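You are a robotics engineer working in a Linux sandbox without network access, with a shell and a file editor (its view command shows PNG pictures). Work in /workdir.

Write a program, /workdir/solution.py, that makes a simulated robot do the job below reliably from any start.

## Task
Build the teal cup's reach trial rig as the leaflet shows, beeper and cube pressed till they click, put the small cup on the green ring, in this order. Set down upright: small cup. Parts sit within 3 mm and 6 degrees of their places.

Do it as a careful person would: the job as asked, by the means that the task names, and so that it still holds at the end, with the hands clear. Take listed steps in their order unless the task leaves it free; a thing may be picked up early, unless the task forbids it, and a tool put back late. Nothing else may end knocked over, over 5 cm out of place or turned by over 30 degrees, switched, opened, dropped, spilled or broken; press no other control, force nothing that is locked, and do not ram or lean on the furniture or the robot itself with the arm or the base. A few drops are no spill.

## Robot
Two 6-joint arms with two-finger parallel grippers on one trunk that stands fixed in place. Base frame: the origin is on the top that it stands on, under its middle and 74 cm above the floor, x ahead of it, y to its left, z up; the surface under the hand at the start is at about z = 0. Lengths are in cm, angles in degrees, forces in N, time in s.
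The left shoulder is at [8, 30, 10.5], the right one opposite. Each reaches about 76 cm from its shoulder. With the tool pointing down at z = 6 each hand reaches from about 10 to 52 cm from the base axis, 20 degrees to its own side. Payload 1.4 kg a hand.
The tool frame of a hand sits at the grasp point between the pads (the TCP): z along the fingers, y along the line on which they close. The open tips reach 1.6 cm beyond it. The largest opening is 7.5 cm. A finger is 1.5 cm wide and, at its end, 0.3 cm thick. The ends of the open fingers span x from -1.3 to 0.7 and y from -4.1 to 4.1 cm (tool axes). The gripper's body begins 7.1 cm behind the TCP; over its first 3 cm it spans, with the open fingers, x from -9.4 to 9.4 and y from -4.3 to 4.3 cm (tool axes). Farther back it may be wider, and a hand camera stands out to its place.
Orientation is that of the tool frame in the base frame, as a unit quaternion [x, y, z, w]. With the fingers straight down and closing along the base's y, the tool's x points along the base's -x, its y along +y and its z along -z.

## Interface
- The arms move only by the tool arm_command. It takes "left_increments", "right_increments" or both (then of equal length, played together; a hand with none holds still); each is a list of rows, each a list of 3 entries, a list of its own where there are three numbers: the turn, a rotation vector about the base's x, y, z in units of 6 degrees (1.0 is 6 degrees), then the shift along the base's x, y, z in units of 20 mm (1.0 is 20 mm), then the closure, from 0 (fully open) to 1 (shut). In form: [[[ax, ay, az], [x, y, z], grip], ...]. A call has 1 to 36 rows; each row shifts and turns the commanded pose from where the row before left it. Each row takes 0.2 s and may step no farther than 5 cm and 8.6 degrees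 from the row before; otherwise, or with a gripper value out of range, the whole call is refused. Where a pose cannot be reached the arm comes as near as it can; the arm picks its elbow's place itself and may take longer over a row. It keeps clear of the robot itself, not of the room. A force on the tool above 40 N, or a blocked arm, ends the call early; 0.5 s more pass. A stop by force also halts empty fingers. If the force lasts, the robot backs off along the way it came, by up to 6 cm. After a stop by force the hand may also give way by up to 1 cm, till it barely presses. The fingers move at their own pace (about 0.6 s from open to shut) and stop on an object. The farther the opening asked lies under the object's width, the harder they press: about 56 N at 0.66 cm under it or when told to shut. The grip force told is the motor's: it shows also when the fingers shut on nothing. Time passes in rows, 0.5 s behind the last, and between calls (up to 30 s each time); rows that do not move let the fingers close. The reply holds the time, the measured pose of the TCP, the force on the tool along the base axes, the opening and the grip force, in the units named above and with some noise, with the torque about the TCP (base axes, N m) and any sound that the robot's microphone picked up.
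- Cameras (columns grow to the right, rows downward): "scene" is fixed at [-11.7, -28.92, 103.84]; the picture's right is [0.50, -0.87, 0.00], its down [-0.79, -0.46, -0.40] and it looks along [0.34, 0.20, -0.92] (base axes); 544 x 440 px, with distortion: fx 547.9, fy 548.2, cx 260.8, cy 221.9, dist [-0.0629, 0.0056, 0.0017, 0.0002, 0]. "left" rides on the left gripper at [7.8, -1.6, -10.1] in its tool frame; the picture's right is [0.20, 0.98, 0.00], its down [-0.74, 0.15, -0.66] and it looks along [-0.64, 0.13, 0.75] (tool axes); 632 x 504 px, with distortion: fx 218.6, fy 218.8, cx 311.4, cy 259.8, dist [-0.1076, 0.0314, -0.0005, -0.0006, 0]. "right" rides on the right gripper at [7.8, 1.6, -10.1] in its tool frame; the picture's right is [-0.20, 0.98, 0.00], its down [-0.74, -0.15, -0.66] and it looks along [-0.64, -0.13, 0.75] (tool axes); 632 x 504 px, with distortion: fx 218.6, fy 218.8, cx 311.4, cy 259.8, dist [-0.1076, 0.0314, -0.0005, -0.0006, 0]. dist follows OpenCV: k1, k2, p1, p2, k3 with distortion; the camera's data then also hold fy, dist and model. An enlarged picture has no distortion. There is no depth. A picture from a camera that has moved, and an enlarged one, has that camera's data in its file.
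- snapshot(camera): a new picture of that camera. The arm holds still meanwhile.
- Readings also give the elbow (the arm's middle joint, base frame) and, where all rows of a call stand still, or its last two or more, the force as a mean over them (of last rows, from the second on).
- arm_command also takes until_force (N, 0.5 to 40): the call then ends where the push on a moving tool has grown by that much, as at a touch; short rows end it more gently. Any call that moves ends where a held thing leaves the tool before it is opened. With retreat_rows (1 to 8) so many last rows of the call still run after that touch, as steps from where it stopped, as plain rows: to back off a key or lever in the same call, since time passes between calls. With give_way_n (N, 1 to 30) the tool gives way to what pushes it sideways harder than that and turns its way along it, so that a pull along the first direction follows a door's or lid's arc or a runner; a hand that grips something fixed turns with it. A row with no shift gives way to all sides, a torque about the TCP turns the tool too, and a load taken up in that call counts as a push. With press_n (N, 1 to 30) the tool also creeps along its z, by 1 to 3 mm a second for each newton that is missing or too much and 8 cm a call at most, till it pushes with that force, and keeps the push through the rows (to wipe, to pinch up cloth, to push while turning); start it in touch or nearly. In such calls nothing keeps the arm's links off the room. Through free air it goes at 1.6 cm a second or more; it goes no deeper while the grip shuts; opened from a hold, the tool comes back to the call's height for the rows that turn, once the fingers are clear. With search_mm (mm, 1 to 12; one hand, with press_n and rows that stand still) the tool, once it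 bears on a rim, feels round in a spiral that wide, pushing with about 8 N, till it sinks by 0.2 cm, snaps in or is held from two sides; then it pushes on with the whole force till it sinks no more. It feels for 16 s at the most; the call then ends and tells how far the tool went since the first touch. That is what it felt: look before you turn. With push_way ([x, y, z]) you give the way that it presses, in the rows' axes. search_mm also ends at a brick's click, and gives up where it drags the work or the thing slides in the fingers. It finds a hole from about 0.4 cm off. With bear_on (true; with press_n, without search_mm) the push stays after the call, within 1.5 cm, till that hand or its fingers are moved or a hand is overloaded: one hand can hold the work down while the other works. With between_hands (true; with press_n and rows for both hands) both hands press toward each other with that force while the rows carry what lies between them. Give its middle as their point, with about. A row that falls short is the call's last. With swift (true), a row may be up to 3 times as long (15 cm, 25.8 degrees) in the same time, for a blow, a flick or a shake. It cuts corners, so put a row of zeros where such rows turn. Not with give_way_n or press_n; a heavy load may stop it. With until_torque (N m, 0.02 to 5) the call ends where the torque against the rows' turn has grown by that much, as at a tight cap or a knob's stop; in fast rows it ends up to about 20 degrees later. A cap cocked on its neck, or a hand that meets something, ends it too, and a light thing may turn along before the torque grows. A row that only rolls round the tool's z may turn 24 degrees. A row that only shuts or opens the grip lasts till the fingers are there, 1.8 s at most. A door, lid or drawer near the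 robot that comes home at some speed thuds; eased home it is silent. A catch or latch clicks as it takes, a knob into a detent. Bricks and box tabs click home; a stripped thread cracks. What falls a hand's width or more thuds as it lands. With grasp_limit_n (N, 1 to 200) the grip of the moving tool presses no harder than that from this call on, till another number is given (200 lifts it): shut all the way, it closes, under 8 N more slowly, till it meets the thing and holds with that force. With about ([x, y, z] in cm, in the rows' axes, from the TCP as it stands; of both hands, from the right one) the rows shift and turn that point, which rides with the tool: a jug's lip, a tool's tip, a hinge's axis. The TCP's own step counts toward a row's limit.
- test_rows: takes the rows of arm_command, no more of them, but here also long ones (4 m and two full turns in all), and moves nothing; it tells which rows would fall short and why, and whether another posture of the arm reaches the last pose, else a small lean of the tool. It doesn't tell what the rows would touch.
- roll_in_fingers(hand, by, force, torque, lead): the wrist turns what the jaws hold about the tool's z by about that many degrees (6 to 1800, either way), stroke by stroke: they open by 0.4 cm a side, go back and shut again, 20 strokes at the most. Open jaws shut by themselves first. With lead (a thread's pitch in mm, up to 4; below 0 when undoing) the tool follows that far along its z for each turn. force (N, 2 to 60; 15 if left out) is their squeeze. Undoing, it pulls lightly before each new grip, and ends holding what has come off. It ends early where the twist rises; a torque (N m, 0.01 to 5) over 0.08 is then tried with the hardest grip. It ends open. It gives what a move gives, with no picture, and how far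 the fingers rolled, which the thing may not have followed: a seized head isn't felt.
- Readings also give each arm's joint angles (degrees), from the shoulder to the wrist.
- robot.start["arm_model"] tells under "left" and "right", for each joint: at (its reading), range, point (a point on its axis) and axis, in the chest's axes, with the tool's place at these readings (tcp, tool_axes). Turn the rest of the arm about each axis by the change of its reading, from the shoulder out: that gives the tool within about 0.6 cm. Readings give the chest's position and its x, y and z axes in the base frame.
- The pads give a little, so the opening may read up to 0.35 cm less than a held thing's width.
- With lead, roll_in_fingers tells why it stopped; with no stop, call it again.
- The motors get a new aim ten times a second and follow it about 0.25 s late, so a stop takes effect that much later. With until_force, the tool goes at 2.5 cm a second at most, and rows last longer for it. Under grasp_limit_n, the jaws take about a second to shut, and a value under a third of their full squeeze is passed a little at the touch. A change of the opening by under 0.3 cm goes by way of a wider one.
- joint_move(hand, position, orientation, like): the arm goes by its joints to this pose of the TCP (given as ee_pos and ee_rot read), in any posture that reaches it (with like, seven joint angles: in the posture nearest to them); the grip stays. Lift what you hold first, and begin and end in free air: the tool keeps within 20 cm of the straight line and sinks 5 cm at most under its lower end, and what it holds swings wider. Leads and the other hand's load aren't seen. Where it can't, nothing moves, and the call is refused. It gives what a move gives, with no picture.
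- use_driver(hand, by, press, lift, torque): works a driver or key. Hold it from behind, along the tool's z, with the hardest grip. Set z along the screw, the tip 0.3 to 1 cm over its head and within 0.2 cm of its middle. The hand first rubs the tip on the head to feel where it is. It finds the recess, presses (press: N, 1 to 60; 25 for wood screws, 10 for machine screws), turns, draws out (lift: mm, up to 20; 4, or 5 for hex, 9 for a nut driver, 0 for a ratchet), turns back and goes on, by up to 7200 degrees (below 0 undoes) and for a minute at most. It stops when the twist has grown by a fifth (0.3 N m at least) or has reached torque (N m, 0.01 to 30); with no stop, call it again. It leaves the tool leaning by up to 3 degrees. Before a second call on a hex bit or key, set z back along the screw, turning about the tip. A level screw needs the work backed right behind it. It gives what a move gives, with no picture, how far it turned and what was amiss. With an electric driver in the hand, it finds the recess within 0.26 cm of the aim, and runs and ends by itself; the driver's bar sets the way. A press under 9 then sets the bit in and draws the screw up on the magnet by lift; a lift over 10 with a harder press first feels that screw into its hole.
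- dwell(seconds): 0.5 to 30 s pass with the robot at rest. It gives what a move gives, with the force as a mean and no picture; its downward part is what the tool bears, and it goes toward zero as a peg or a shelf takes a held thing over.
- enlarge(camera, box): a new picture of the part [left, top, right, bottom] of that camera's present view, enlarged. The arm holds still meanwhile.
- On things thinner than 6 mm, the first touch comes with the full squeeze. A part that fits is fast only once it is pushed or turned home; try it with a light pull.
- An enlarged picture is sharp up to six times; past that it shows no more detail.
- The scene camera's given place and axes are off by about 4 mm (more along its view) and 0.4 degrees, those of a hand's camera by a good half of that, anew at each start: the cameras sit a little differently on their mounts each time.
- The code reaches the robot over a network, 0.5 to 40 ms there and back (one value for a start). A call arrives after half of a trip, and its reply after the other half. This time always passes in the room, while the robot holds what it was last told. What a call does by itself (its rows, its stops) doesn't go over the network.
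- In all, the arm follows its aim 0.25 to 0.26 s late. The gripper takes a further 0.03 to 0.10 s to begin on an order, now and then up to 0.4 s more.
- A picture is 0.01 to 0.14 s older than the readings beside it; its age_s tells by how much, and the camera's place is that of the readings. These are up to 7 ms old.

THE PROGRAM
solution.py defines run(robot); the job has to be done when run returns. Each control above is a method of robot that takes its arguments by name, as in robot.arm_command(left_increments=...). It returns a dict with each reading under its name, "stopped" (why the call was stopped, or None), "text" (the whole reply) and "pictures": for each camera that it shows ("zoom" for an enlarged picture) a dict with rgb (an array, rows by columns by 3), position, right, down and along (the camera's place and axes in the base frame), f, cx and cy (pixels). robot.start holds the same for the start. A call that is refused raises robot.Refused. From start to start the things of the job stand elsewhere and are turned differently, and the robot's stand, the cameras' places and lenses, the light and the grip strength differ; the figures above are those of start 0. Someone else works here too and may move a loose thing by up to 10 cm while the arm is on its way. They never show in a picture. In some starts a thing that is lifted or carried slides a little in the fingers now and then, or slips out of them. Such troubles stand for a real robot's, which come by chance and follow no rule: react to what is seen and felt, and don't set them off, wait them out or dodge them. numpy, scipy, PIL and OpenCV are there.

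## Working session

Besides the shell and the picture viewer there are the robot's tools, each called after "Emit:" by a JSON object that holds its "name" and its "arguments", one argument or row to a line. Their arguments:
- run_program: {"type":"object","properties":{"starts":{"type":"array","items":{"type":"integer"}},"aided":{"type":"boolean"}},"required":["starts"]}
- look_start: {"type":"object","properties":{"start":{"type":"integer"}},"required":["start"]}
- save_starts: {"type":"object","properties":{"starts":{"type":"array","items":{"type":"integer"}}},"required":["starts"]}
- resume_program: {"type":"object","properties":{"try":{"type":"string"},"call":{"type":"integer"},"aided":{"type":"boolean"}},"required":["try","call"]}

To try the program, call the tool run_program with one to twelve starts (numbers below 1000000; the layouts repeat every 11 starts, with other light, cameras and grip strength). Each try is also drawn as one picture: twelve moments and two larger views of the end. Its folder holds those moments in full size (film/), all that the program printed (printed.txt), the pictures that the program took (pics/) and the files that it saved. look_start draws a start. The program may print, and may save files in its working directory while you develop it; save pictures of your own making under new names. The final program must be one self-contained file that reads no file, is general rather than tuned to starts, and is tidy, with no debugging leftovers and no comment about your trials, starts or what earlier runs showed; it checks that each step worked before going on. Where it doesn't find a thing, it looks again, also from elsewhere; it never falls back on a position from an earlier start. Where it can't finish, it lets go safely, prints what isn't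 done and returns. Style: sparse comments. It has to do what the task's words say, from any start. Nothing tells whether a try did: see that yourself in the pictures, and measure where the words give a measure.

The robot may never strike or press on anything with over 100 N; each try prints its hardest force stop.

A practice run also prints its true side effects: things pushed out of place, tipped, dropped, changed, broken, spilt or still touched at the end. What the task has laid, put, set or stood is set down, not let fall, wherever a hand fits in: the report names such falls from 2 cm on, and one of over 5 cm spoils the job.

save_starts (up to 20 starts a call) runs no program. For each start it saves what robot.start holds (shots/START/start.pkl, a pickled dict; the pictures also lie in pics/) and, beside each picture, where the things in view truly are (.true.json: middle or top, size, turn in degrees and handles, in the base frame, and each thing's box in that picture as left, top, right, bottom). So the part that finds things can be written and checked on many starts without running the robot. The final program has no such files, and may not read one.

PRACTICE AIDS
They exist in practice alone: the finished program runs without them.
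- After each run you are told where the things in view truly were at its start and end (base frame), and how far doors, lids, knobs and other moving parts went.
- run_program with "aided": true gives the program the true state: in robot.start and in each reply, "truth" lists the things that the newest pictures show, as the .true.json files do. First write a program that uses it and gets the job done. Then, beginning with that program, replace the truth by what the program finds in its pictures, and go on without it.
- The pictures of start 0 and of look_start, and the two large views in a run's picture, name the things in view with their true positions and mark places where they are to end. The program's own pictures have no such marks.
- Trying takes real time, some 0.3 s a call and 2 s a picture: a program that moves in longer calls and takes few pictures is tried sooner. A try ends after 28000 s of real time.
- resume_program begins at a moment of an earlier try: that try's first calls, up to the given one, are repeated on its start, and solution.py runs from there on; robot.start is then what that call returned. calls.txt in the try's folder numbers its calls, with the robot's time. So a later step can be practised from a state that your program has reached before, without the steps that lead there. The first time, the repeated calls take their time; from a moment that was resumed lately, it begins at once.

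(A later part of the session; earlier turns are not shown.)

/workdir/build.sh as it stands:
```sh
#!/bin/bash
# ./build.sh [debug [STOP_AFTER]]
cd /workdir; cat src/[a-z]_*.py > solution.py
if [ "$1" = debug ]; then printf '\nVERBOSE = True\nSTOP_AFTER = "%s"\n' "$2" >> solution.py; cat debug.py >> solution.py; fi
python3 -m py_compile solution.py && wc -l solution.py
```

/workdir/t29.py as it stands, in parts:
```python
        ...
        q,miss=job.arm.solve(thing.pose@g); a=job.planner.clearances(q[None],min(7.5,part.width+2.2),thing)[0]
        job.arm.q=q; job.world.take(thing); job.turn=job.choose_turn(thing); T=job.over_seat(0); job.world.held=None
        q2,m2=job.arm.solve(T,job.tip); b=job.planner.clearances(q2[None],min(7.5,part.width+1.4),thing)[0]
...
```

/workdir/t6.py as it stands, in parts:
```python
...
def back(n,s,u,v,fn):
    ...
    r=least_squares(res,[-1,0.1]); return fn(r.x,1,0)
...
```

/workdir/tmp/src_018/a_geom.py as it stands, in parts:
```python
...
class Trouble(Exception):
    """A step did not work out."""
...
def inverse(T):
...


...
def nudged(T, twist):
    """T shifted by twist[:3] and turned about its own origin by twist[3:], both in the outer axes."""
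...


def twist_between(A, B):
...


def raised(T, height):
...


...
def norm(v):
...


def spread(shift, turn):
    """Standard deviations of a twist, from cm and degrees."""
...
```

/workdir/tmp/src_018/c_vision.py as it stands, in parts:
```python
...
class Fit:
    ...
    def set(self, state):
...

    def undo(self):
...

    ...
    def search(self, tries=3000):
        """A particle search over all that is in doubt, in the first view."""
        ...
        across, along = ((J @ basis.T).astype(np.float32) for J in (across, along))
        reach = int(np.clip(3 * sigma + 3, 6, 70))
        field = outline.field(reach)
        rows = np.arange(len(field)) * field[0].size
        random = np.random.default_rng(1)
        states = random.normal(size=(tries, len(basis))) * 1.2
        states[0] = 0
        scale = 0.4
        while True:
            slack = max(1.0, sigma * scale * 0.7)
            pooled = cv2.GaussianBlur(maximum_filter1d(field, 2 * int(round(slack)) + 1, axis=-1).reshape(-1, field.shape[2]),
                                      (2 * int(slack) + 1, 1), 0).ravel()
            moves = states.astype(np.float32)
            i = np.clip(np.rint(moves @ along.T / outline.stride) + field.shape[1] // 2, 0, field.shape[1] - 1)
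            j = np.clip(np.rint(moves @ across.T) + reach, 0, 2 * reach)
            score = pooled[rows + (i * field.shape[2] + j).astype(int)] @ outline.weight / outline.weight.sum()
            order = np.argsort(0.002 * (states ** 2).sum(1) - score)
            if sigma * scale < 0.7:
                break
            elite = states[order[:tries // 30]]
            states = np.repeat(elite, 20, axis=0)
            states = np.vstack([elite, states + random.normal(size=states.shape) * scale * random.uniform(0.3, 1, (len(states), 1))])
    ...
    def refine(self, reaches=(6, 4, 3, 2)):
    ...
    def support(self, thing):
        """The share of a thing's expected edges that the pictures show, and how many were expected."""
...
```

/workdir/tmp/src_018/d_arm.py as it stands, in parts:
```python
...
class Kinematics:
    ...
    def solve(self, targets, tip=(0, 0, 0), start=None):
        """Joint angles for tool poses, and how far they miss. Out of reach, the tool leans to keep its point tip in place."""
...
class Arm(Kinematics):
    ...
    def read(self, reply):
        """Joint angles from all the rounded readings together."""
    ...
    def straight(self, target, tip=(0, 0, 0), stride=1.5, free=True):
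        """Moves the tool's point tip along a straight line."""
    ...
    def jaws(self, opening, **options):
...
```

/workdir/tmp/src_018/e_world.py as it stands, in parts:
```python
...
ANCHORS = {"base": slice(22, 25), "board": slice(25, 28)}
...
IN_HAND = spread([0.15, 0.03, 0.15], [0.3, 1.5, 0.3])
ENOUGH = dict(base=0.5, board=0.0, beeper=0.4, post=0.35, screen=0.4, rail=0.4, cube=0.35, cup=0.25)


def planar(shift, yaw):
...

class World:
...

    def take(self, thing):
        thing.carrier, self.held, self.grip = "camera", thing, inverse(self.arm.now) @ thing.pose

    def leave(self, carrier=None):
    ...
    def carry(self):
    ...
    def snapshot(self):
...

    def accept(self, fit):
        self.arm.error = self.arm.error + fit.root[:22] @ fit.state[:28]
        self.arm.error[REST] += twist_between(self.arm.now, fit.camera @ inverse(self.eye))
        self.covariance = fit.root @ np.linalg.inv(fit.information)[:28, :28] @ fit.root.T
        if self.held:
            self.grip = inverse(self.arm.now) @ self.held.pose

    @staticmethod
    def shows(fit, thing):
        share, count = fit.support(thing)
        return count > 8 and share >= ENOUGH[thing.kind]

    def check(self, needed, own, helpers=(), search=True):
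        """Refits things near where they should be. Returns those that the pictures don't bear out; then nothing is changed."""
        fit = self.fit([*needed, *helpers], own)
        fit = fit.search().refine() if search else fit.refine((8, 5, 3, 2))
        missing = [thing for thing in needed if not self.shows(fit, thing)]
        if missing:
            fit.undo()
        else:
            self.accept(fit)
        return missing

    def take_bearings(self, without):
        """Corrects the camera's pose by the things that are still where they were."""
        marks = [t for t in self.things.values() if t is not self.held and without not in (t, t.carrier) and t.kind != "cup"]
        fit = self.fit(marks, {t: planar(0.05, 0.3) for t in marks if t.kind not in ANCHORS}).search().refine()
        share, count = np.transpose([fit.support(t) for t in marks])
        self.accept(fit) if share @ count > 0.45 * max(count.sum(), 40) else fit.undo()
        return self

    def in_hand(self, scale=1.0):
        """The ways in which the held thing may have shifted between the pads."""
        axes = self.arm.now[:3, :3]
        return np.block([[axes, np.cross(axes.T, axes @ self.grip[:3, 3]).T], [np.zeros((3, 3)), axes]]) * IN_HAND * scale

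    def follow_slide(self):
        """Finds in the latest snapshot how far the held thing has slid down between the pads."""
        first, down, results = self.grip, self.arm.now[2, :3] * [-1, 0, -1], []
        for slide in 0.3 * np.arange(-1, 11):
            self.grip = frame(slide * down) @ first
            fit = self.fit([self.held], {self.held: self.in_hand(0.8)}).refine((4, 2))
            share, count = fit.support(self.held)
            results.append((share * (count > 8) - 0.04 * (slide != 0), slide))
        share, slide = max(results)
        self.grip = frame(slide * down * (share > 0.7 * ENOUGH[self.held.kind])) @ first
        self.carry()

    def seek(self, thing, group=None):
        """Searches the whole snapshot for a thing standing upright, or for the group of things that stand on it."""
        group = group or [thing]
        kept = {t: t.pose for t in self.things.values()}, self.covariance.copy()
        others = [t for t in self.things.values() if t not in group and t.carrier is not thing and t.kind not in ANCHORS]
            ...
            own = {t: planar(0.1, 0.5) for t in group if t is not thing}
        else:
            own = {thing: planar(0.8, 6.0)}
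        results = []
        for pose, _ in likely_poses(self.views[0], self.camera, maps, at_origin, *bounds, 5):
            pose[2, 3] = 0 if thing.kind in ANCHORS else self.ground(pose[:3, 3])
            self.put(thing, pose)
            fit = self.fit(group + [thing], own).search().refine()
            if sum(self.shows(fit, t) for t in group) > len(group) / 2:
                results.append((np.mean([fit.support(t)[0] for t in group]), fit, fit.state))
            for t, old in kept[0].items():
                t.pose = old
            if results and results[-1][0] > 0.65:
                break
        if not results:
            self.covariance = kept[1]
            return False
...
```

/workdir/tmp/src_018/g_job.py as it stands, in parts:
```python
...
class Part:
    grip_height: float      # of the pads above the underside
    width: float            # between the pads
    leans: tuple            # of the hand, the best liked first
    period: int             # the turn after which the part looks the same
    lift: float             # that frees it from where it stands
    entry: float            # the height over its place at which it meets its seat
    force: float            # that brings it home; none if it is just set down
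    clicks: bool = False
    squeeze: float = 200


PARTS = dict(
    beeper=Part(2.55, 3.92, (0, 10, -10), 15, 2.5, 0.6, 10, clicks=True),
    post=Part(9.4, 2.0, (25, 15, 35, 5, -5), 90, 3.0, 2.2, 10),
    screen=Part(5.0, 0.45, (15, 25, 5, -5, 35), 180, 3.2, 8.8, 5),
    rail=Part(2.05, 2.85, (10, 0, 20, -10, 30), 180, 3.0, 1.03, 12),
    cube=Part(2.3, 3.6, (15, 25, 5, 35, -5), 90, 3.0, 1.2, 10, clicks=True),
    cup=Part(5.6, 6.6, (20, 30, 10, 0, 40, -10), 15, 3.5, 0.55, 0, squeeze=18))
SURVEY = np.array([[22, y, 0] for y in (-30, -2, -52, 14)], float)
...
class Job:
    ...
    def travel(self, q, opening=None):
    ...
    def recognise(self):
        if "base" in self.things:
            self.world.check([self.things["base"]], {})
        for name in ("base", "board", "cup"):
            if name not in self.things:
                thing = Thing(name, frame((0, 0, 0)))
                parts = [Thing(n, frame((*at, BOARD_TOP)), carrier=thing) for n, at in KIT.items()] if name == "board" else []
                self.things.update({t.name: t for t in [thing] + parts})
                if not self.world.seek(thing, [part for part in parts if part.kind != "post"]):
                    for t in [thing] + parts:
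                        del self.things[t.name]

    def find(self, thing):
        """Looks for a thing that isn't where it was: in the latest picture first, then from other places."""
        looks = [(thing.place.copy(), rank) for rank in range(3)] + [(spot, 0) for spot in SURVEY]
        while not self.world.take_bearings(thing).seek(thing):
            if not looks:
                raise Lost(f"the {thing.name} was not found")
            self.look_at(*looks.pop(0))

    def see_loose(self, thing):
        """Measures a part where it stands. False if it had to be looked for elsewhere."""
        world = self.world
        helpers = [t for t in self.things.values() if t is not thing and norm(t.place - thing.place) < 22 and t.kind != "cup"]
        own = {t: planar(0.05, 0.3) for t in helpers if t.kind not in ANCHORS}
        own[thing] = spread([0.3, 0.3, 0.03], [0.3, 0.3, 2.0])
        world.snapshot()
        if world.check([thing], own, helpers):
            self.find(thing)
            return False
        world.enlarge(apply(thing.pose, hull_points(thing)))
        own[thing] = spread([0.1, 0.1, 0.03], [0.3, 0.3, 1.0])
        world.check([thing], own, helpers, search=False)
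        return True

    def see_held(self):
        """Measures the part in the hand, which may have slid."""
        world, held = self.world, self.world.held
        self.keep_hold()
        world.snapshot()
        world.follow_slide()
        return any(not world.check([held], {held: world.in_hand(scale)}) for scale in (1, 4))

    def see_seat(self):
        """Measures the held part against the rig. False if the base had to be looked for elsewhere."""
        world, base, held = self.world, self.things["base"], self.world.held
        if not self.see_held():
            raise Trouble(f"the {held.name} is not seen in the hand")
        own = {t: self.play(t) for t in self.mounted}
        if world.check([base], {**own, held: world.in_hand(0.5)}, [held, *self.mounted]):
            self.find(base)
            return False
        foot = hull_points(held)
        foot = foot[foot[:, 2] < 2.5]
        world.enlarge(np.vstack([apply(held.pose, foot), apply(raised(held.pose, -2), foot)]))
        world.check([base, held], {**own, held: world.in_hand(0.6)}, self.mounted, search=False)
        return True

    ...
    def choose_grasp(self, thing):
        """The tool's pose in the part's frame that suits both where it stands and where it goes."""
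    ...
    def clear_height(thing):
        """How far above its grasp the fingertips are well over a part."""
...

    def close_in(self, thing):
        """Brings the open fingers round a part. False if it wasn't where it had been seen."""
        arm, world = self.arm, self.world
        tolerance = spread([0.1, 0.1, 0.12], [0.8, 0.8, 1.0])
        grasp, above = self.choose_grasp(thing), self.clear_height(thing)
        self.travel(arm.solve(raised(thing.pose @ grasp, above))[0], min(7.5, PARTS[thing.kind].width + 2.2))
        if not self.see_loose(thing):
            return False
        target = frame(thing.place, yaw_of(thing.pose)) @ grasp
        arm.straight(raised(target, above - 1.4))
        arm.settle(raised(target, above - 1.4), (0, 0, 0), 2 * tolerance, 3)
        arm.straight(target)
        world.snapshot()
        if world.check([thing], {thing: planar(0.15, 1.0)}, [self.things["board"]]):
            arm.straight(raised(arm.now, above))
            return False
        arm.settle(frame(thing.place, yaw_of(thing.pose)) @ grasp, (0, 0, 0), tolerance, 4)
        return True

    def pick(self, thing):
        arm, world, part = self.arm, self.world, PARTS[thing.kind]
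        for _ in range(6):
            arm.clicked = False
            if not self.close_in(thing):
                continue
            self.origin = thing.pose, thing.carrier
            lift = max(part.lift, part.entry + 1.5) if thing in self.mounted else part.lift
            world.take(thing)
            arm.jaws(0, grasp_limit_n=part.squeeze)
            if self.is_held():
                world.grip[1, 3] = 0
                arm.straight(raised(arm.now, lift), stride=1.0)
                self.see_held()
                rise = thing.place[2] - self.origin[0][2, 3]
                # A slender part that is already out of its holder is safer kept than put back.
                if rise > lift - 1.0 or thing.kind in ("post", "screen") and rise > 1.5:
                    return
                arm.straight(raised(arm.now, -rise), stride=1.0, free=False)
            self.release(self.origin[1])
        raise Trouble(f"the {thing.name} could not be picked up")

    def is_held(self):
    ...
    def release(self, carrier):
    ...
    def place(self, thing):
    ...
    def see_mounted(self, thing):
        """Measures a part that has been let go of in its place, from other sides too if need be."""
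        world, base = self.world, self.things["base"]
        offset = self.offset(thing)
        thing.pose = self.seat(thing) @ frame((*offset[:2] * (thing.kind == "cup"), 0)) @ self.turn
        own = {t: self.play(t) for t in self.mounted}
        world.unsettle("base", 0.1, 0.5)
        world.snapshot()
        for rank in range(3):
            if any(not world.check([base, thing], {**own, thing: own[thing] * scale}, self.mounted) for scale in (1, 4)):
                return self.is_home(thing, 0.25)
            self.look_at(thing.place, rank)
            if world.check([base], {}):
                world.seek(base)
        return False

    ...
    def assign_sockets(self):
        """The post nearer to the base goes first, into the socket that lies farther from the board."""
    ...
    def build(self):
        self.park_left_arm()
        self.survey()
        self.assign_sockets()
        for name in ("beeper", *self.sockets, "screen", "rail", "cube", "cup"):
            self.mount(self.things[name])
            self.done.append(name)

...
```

```bash
cd /workdir && python3 - <<'EOF'
import re
def sub(f,a,b):
    s=open(f).read(); assert s.count(a)==1,(f,a,s.count(a)); open(f,'w').write(s.replace(a,b))
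W='src/e_world.py'; J='src/g_job.py'
sub(W,'''    @staticmethod
    def shows(fit, thing):
        share, count = fit.support(thing)
        return count > 8 and share >= ENOUGH[thing.kind]

    def check(self, needed, own, helpers=(), search=True):
        """Refits things near where they should be. Returns those that the pictures don't bear out; then nothing is changed."""
        fit = self.fit([*needed, *helpers], own)
        fit = fit.search().refine() if search else fit.refine((8, 5, 3, 2))
        missing = [thing for thing in needed if not self.shows(fit, thing)]
        if missing:
            fit.undo()
        else:
            self.accept(fit)
        return missing

    def take_bearings(self, without):
        """Corrects the camera's pose by the things that are still where they were."""
        marks = [t for t in self.things.values() if t is not self.held and without not in (t, t.carrier) and t.kind != "cup"]
        fit = self.fit(marks, {t: planar(0.05, 0.3) for t in marks if t.kind not in ANCHORS}).search().refine()
        share, count = np.transpose([fit.support(t) for t in marks])
        self.accept(fit) if share @ count > 0.45 * max(count.sum(), 40) else fit.undo()
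        return self
''','''    @staticmethod
    def margin(fit, thing):
        """By how much the pictures show more of a thing than is needed to believe in it."""
        share, count = fit.support(thing)
        return share - ENOUGH[thing.kind] if count > 8 else -1.0

    def confirm(self, needed, own, helpers=(), wider=None, search=True):
        """Refits things near where they should be, with the wider doubts too if the match is poor.

        If the pictures don't bear them out, nothing is changed and the answer is False.
        """
        best = 0.0, None, None
        for doubts in [own, {**own, **wider}] if wider else [own]:
            fit = self.fit([*needed, *helpers], doubts)
            fit = fit.search().refine() if search else fit.refine((8, 5, 3, 2))
            margin = min(self.margin(fit, thing) for thing in needed)
            if margin > best[0]:
                best = margin + 0.05, fit, fit.state
            fit.undo()
            if margin > CONVINCING:
                break
        _, fit, state = best
        if fit:
            fit.set(state)
            self.accept(fit)
        return fit is not None

    def take_bearings(self, without=None):
        """Corrects the camera's pose by the things that are still where they were."""
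        marks = [t for t in self.things.values() if t is not self.held and t.kind != "cup"]
        marks = [t for t in marks if without is None or without not in (t, t.carrier)]
        fit = self.fit(marks, {t: planar(0.05, 0.3) for t in marks if t.kind not in ANCHORS}).search().refine()
        share, count = np.transpose([fit.support(t) for t in marks])
        if share @ count > 0.45 * max(count.sum(), 40):
            self.accept(fit)
        else:
            fit.undo()
''')
sub(W,'''cube=0.35, cup=0.25)
''','''cube=0.35, cup=0.25)
CONVINCING = 0.2
''')
sub(W,"if sum(self.shows(fit, t) for t in group) > len(group) / 2:","if sum(self.margin(fit, t) > 0.1 * (thing.kind not in ANCHORS) for t in group) > len(group) / 2:")
sub(J,'self.world.check([self.things["base"]], {})','self.world.confirm([self.things["base"]], {})')
sub(J,'''        while not self.world.take_bearings(thing).seek(thing):
            if not looks:
''','''        while True:
            self.world.take_bearings(thing)
            if self.world.seek(thing):
                return
            if not looks:
''')
sub(J,'''        own[thing] = spread([0.3, 0.3, 0.03], [0.3, 0.3, 2.0])
        world.snapshot()
        if world.check([thing], own, helpers):
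''','''        tilt = 1.0 if thing.kind in ("post", "screen") else 0.3
        own[thing] = spread([0.3, 0.3, 0.03], [tilt, tilt, 2.0])
        world.snapshot()
        if not world.confirm([thing], own, helpers, {thing: own[thing] * [3.5, 3.5, 1, 2, 2, 2.5]}):
''')
sub(J,"world.check([thing], own, helpers, search=False)","world.confirm([thing], own, helpers, search=False)")
sub(J,"return any(not world.check([held], {held: world.in_hand(scale)}) for scale in (1, 4))","return world.confirm([held], {held: world.in_hand()}, wider={held: world.in_hand(4)})")
sub(J,"if world.check([base], {**own, held: world.in_hand(0.5)}, [held, *self.mounted]):","if not world.confirm([base], {**own, held: world.in_hand(0.5)}, [held, *self.mounted]):")
sub(J,"world.check([base, held], {**own","world.confirm([base, held], {**own")
sub(J,'''            if any(not world.check([base, thing], {**own, thing: own[thing] * scale}, self.mounted) for scale in (1, 4)):
''','''            if world.confirm([base, thing], own, self.mounted, {thing: 4 * own[thing]}):
''')
sub(J,"if world.check([base], {}):","if not world.confirm([base], {}):")
sub(J,'''    def close_in(self, thing):
        """Brings the open fingers round a part. False if it wasn't where it had been seen."""
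        arm, world = self.arm, self.world
        tolerance = spread([0.1, 0.1, 0.12], [0.8, 0.8, 1.0])
        grasp, above = self.choose_grasp(thing), self.clear_height(thing)
''','''    def scout(self, thing):
        """Looks at a part from high over its grasp, to learn the arm's errors there before the fingers come near."""
        self.travel(self.arm.solve(raised(thing.pose @ self.choose_grasp(thing), 11))[0])
        self.world.snapshot()
        self.world.take_bearings()

    def close_in(self, thing, grasp):
        """Brings the open fingers round a part. False if it wasn't where it had been seen."""
        arm, world, above = self.arm, self.world, self.clear_height(thing)
        tolerance = spread([0.1, 0.1, 0.12], [0.8, 0.8, 1.0])
''')
sub(J,'if world.check([thing], {thing: planar(0.15, 1.0)}, [self.things["board"]]):','if not world.confirm([thing], {thing: planar(0.15, 1.0)}, [self.things["board"]]):')
sub(J,'''            if not self.close_in(thing):
                continue
            self.origin = thing.pose, thing.carrier
            lift = max(part.lift, part.entry + 1.5) if thing in self.mounted else part.lift
            world.take(thing)
            arm.jaws(0, grasp_limit_n=part.squeeze)
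            if self.is_held():
                world.grip[1, 3] = 0
                arm.straight(raised(arm.now, lift), stride=1.0)
                self.see_held()
                rise = thing.place[2] - self.origin[0][2, 3]
                # A slender part that is already out of its holder is safer kept than put back.
                if rise > lift - 1.0 or thing.kind in ("post", "screen") and rise > 1.5:
                    return
                arm.straight(raised(arm.now, -rise), stride=1.0, free=False)
            self.release(self.origin[1])
        raise Trouble(f"the {thing.name} could not be picked up")
''','''            grasp = self.choose_grasp(thing)
            if not self.close_in(thing, grasp):
                continue
            self.origin = thing.pose, thing.carrier
            height = max(part.lift, part.entry + 1.5) if thing in self.mounted else part.lift
            world.take(thing, grasp)
            arm.jaws(0, grasp_limit_n=part.squeeze)
            if self.is_held() and self.lift(thing, height):
                return
            self.release(self.origin[1])
        raise Trouble(f"the {thing.name} could not be picked up")

    def lift(self, thing, height):
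        """Lifts a gripped part clear. False if it slid too far for a safe hold and was set down again."""
        arm, floor, first, rise = self.arm, self.origin[0][2, 3], self.tip, 0.0
        for _ in range(3):
            arm.straight(raised(arm.now, height - rise), stride=1.0)
            self.see_held()
            rise = thing.place[2] - floor
            if norm(self.tip - first) > PARTS[thing.kind].slide:
                arm.straight(raised(arm.now, -rise), stride=1.0, free=False)
                self.world.carry()
                rise = thing.place[2] - floor
                if rise < 0.3:
                    return False
            elif rise > height - 0.6:
                break
        return True
''')
sub(W,'''    def take(self, thing):
        thing.carrier, self.held, self.grip = "camera", thing, inverse(self.arm.now) @ thing.pose
''','''    def take(self, thing, grasp):
        """The pads centre a thing and square it; only within their plane does it keep its offset from the grasp."""
        offset = twist_between(inverse(grasp), inverse(self.arm.now) @ thing.pose)
        thing.carrier, self.held, self.grip = "camera", thing, nudged(inverse(grasp), offset * [1, 0, 1, 0, 1, 0])
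''')
sub(J,'''    lift: float             # that frees it from where it stands
''','''    lift: float             # that frees it from where it stands
    slide: float            # between the pads that calls for a new grip; none for parts that would topple outside a holder
''')
s=open(J).read()
s=s.replace('''    beeper=Part(2.55, 3.92, (0, 10, -10), 15, 2.5, 0.6, 10, clicks=True),
    post=Part(9.4, 2.0, (25, 15, 35, 5, -5), 90, 3.0, 2.2, 10),
    screen=Part(5.0, 0.45, (15, 25, 5, -5, 35), 180, 3.2, 8.8, 5),
    rail=Part(2.05, 2.85, (10, 0, 20, -10, 30), 180, 3.0, 1.03, 12),
    cube=Part(2.3, 3.6, (15, 25, 5, 35, -5), 90, 3.0, 1.2, 10, clicks=True),
    cup=Part(5.6, 6.6, (20, 30, 10, 0, 40, -10), 15, 3.5, 0.55, 0, squeeze=18))''','''    beeper=Part(2.55, 3.92, (0, 10, -10), 15, 2.5, 0.7, 0.6, 10, clicks=True),
    post=Part(7.6, 2.0, (25, 15, 35, 5, -5), 90, 3.0, np.inf, 2.2, 10),
    screen=Part(5.0, 0.45, (15, 25, 5, -5, 35), 180, 3.2, np.inf, 8.8, 5),
    rail=Part(2.05, 2.85, (10, 0, 20, -10, 30), 180, 3.0, 0.7, 1.03, 12),
    cube=Part(2.3, 3.6, (15, 25, 5, 35, -5), 90, 3.0, 1.2, 1.2, 10, clicks=True),
    cup=Part(5.6, 6.6, (20, 30, 10, 0, 40, -10), 15, 3.5, 1.2, 0.55, 0, squeeze=18))''')
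s=s.replace('''        self.assign_sockets()
        for name''','''        self.assign_sockets()
        self.scout(self.things["beeper"])
        for name''')
open(J,'w').write(s)
EOF
sed -i 's/job.world.take(thing)/job.world.take(thing,g)/' t29.py; grep -n 'check(\|shows(' src/*.py; OMP_NUM_THREADS=1 python3 t29.py; grep -h 'cup:' runs/018_*/debug.txt | grep -E 'fit[0-9] |fit1[0-5] ' | grep -o 'cup:[0-9.]*' | sort | tr '\n' ' '
```

```text
0 be l-0 0.9/0.5 | po l25 2.1/3.7 | po l25 3.6/2.0 | sc l15 3.2/1.3 | ra l10 0.4/2.1 | cu l15 0.6/1.1 | cu l40 4.0/1.8
1 be l-0 0.9/0.5 | po l25 2.1/3.7 | po l35 3.4/3.8 | sc l25 1.2/1.7 | ra l10 0.4/2.1 | cu l15 0.6/1.1 | cu l-0 4.0/0.9
2 be l-0 0.9/0.5 | po l25 2.0/3.7 | po l35 3.3/3.8 | sc l25 2.9/1.7 | ra l10 0.4/2.1 | cu l15 0.6/1.1 | cu l-0 3.4/0.9
3 be l-0 0.9/0.5 | po l25 1.5/3.7 | po l25 3.4/2.0 | sc l15 3.2/1.3 | ra l-0 0.4/2.1 | cu l15 0.6/1.1 | cu l40 4.0/1.8
4 be l-0 0.9/0.5 | po l25 2.1/3.7 | po l35 3.3/3.8 | sc l25 3.2/1.7 | ra l10 0.4/2.1 | cu l15 0.6/1.1 | cu l10 3.9/1.0
5 be l-0 0.9/0.5 | po l25 1.5/3.7 | po l25 3.4/2.0 | sc l15 3.1/1.3 | ra l-0 0.4/2.1 | cu l15 0.6/1.1 | cu l40 4.0/1.4
6 be l-0 0.9/0.5 | po l25 2.1/3.7 | po l25 3.5/2.0 | sc l15 3.2/1.3 | ra l10 0.4/2.1 | cu l15 0.6/1.1 | cu l10 3.9/1.0
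7 be l-0 0.9/0.5 | po l25 1.5/3.7 | po l25 3.8/3.7 | sc l15 2.5/1.3 | ra l-0 0.4/2.1 | cu l15 0.6/1.1 | cu l40 4.0/1.8
8 be l-0 0.9/0.5 | po l25 1.6/3.7 | po l25 3.6/2.0 | sc l15 3.2/1.3 | ra l-0 0.4/2.1 | cu l15 0.6/1.1 | cu l40 4.0/1.3
9 be l-0 0.9/0.5 | po l25 1.5/3.7 | po l25 3.5/2.0 | sc l15 3.2/1.3 | ra l-0 0.4/2.1 | cu l15 0.6/1.1 | cu l40 4.0/1.8
10 be l-0 0.9/0.5 | po l25 2.0/3.7 | po l35 3.5/3.8 | sc l25 3.2/1.7 | ra l10 0.4/2.1 | cu l15 0.6/1.1 | cu l10 2.8/1.0
cup:0.01 cup:0.01 cup:0.01 cup:0.03 cup:0.54 cup:0.55 cup:0.55 cup:0.55 cup:0.55 cup:0.56 cup:0.56 cup:0.56 cup:0.56 cup:0.57 cup:0.57 cup:0.57 cup:0.57 cup:0.58 cup:0.58 cup:0.58 cup:0.58 cup:0.59 cup:0.59 cup:0.60 cup:0.60 cup:0.60 cup:0.61 cup:0.61 cup:0.61 cup:0.62 cup:0.63 cup:0.63 cup:0.63 cup:0.64 cup:0.64 cup:0.64 cup:0.65 cup:0.67 cup:0.69 cup:0.71 
```

```bash
cd /workdir && ./build.sh debug none
```

```text
1666 solution.py
```

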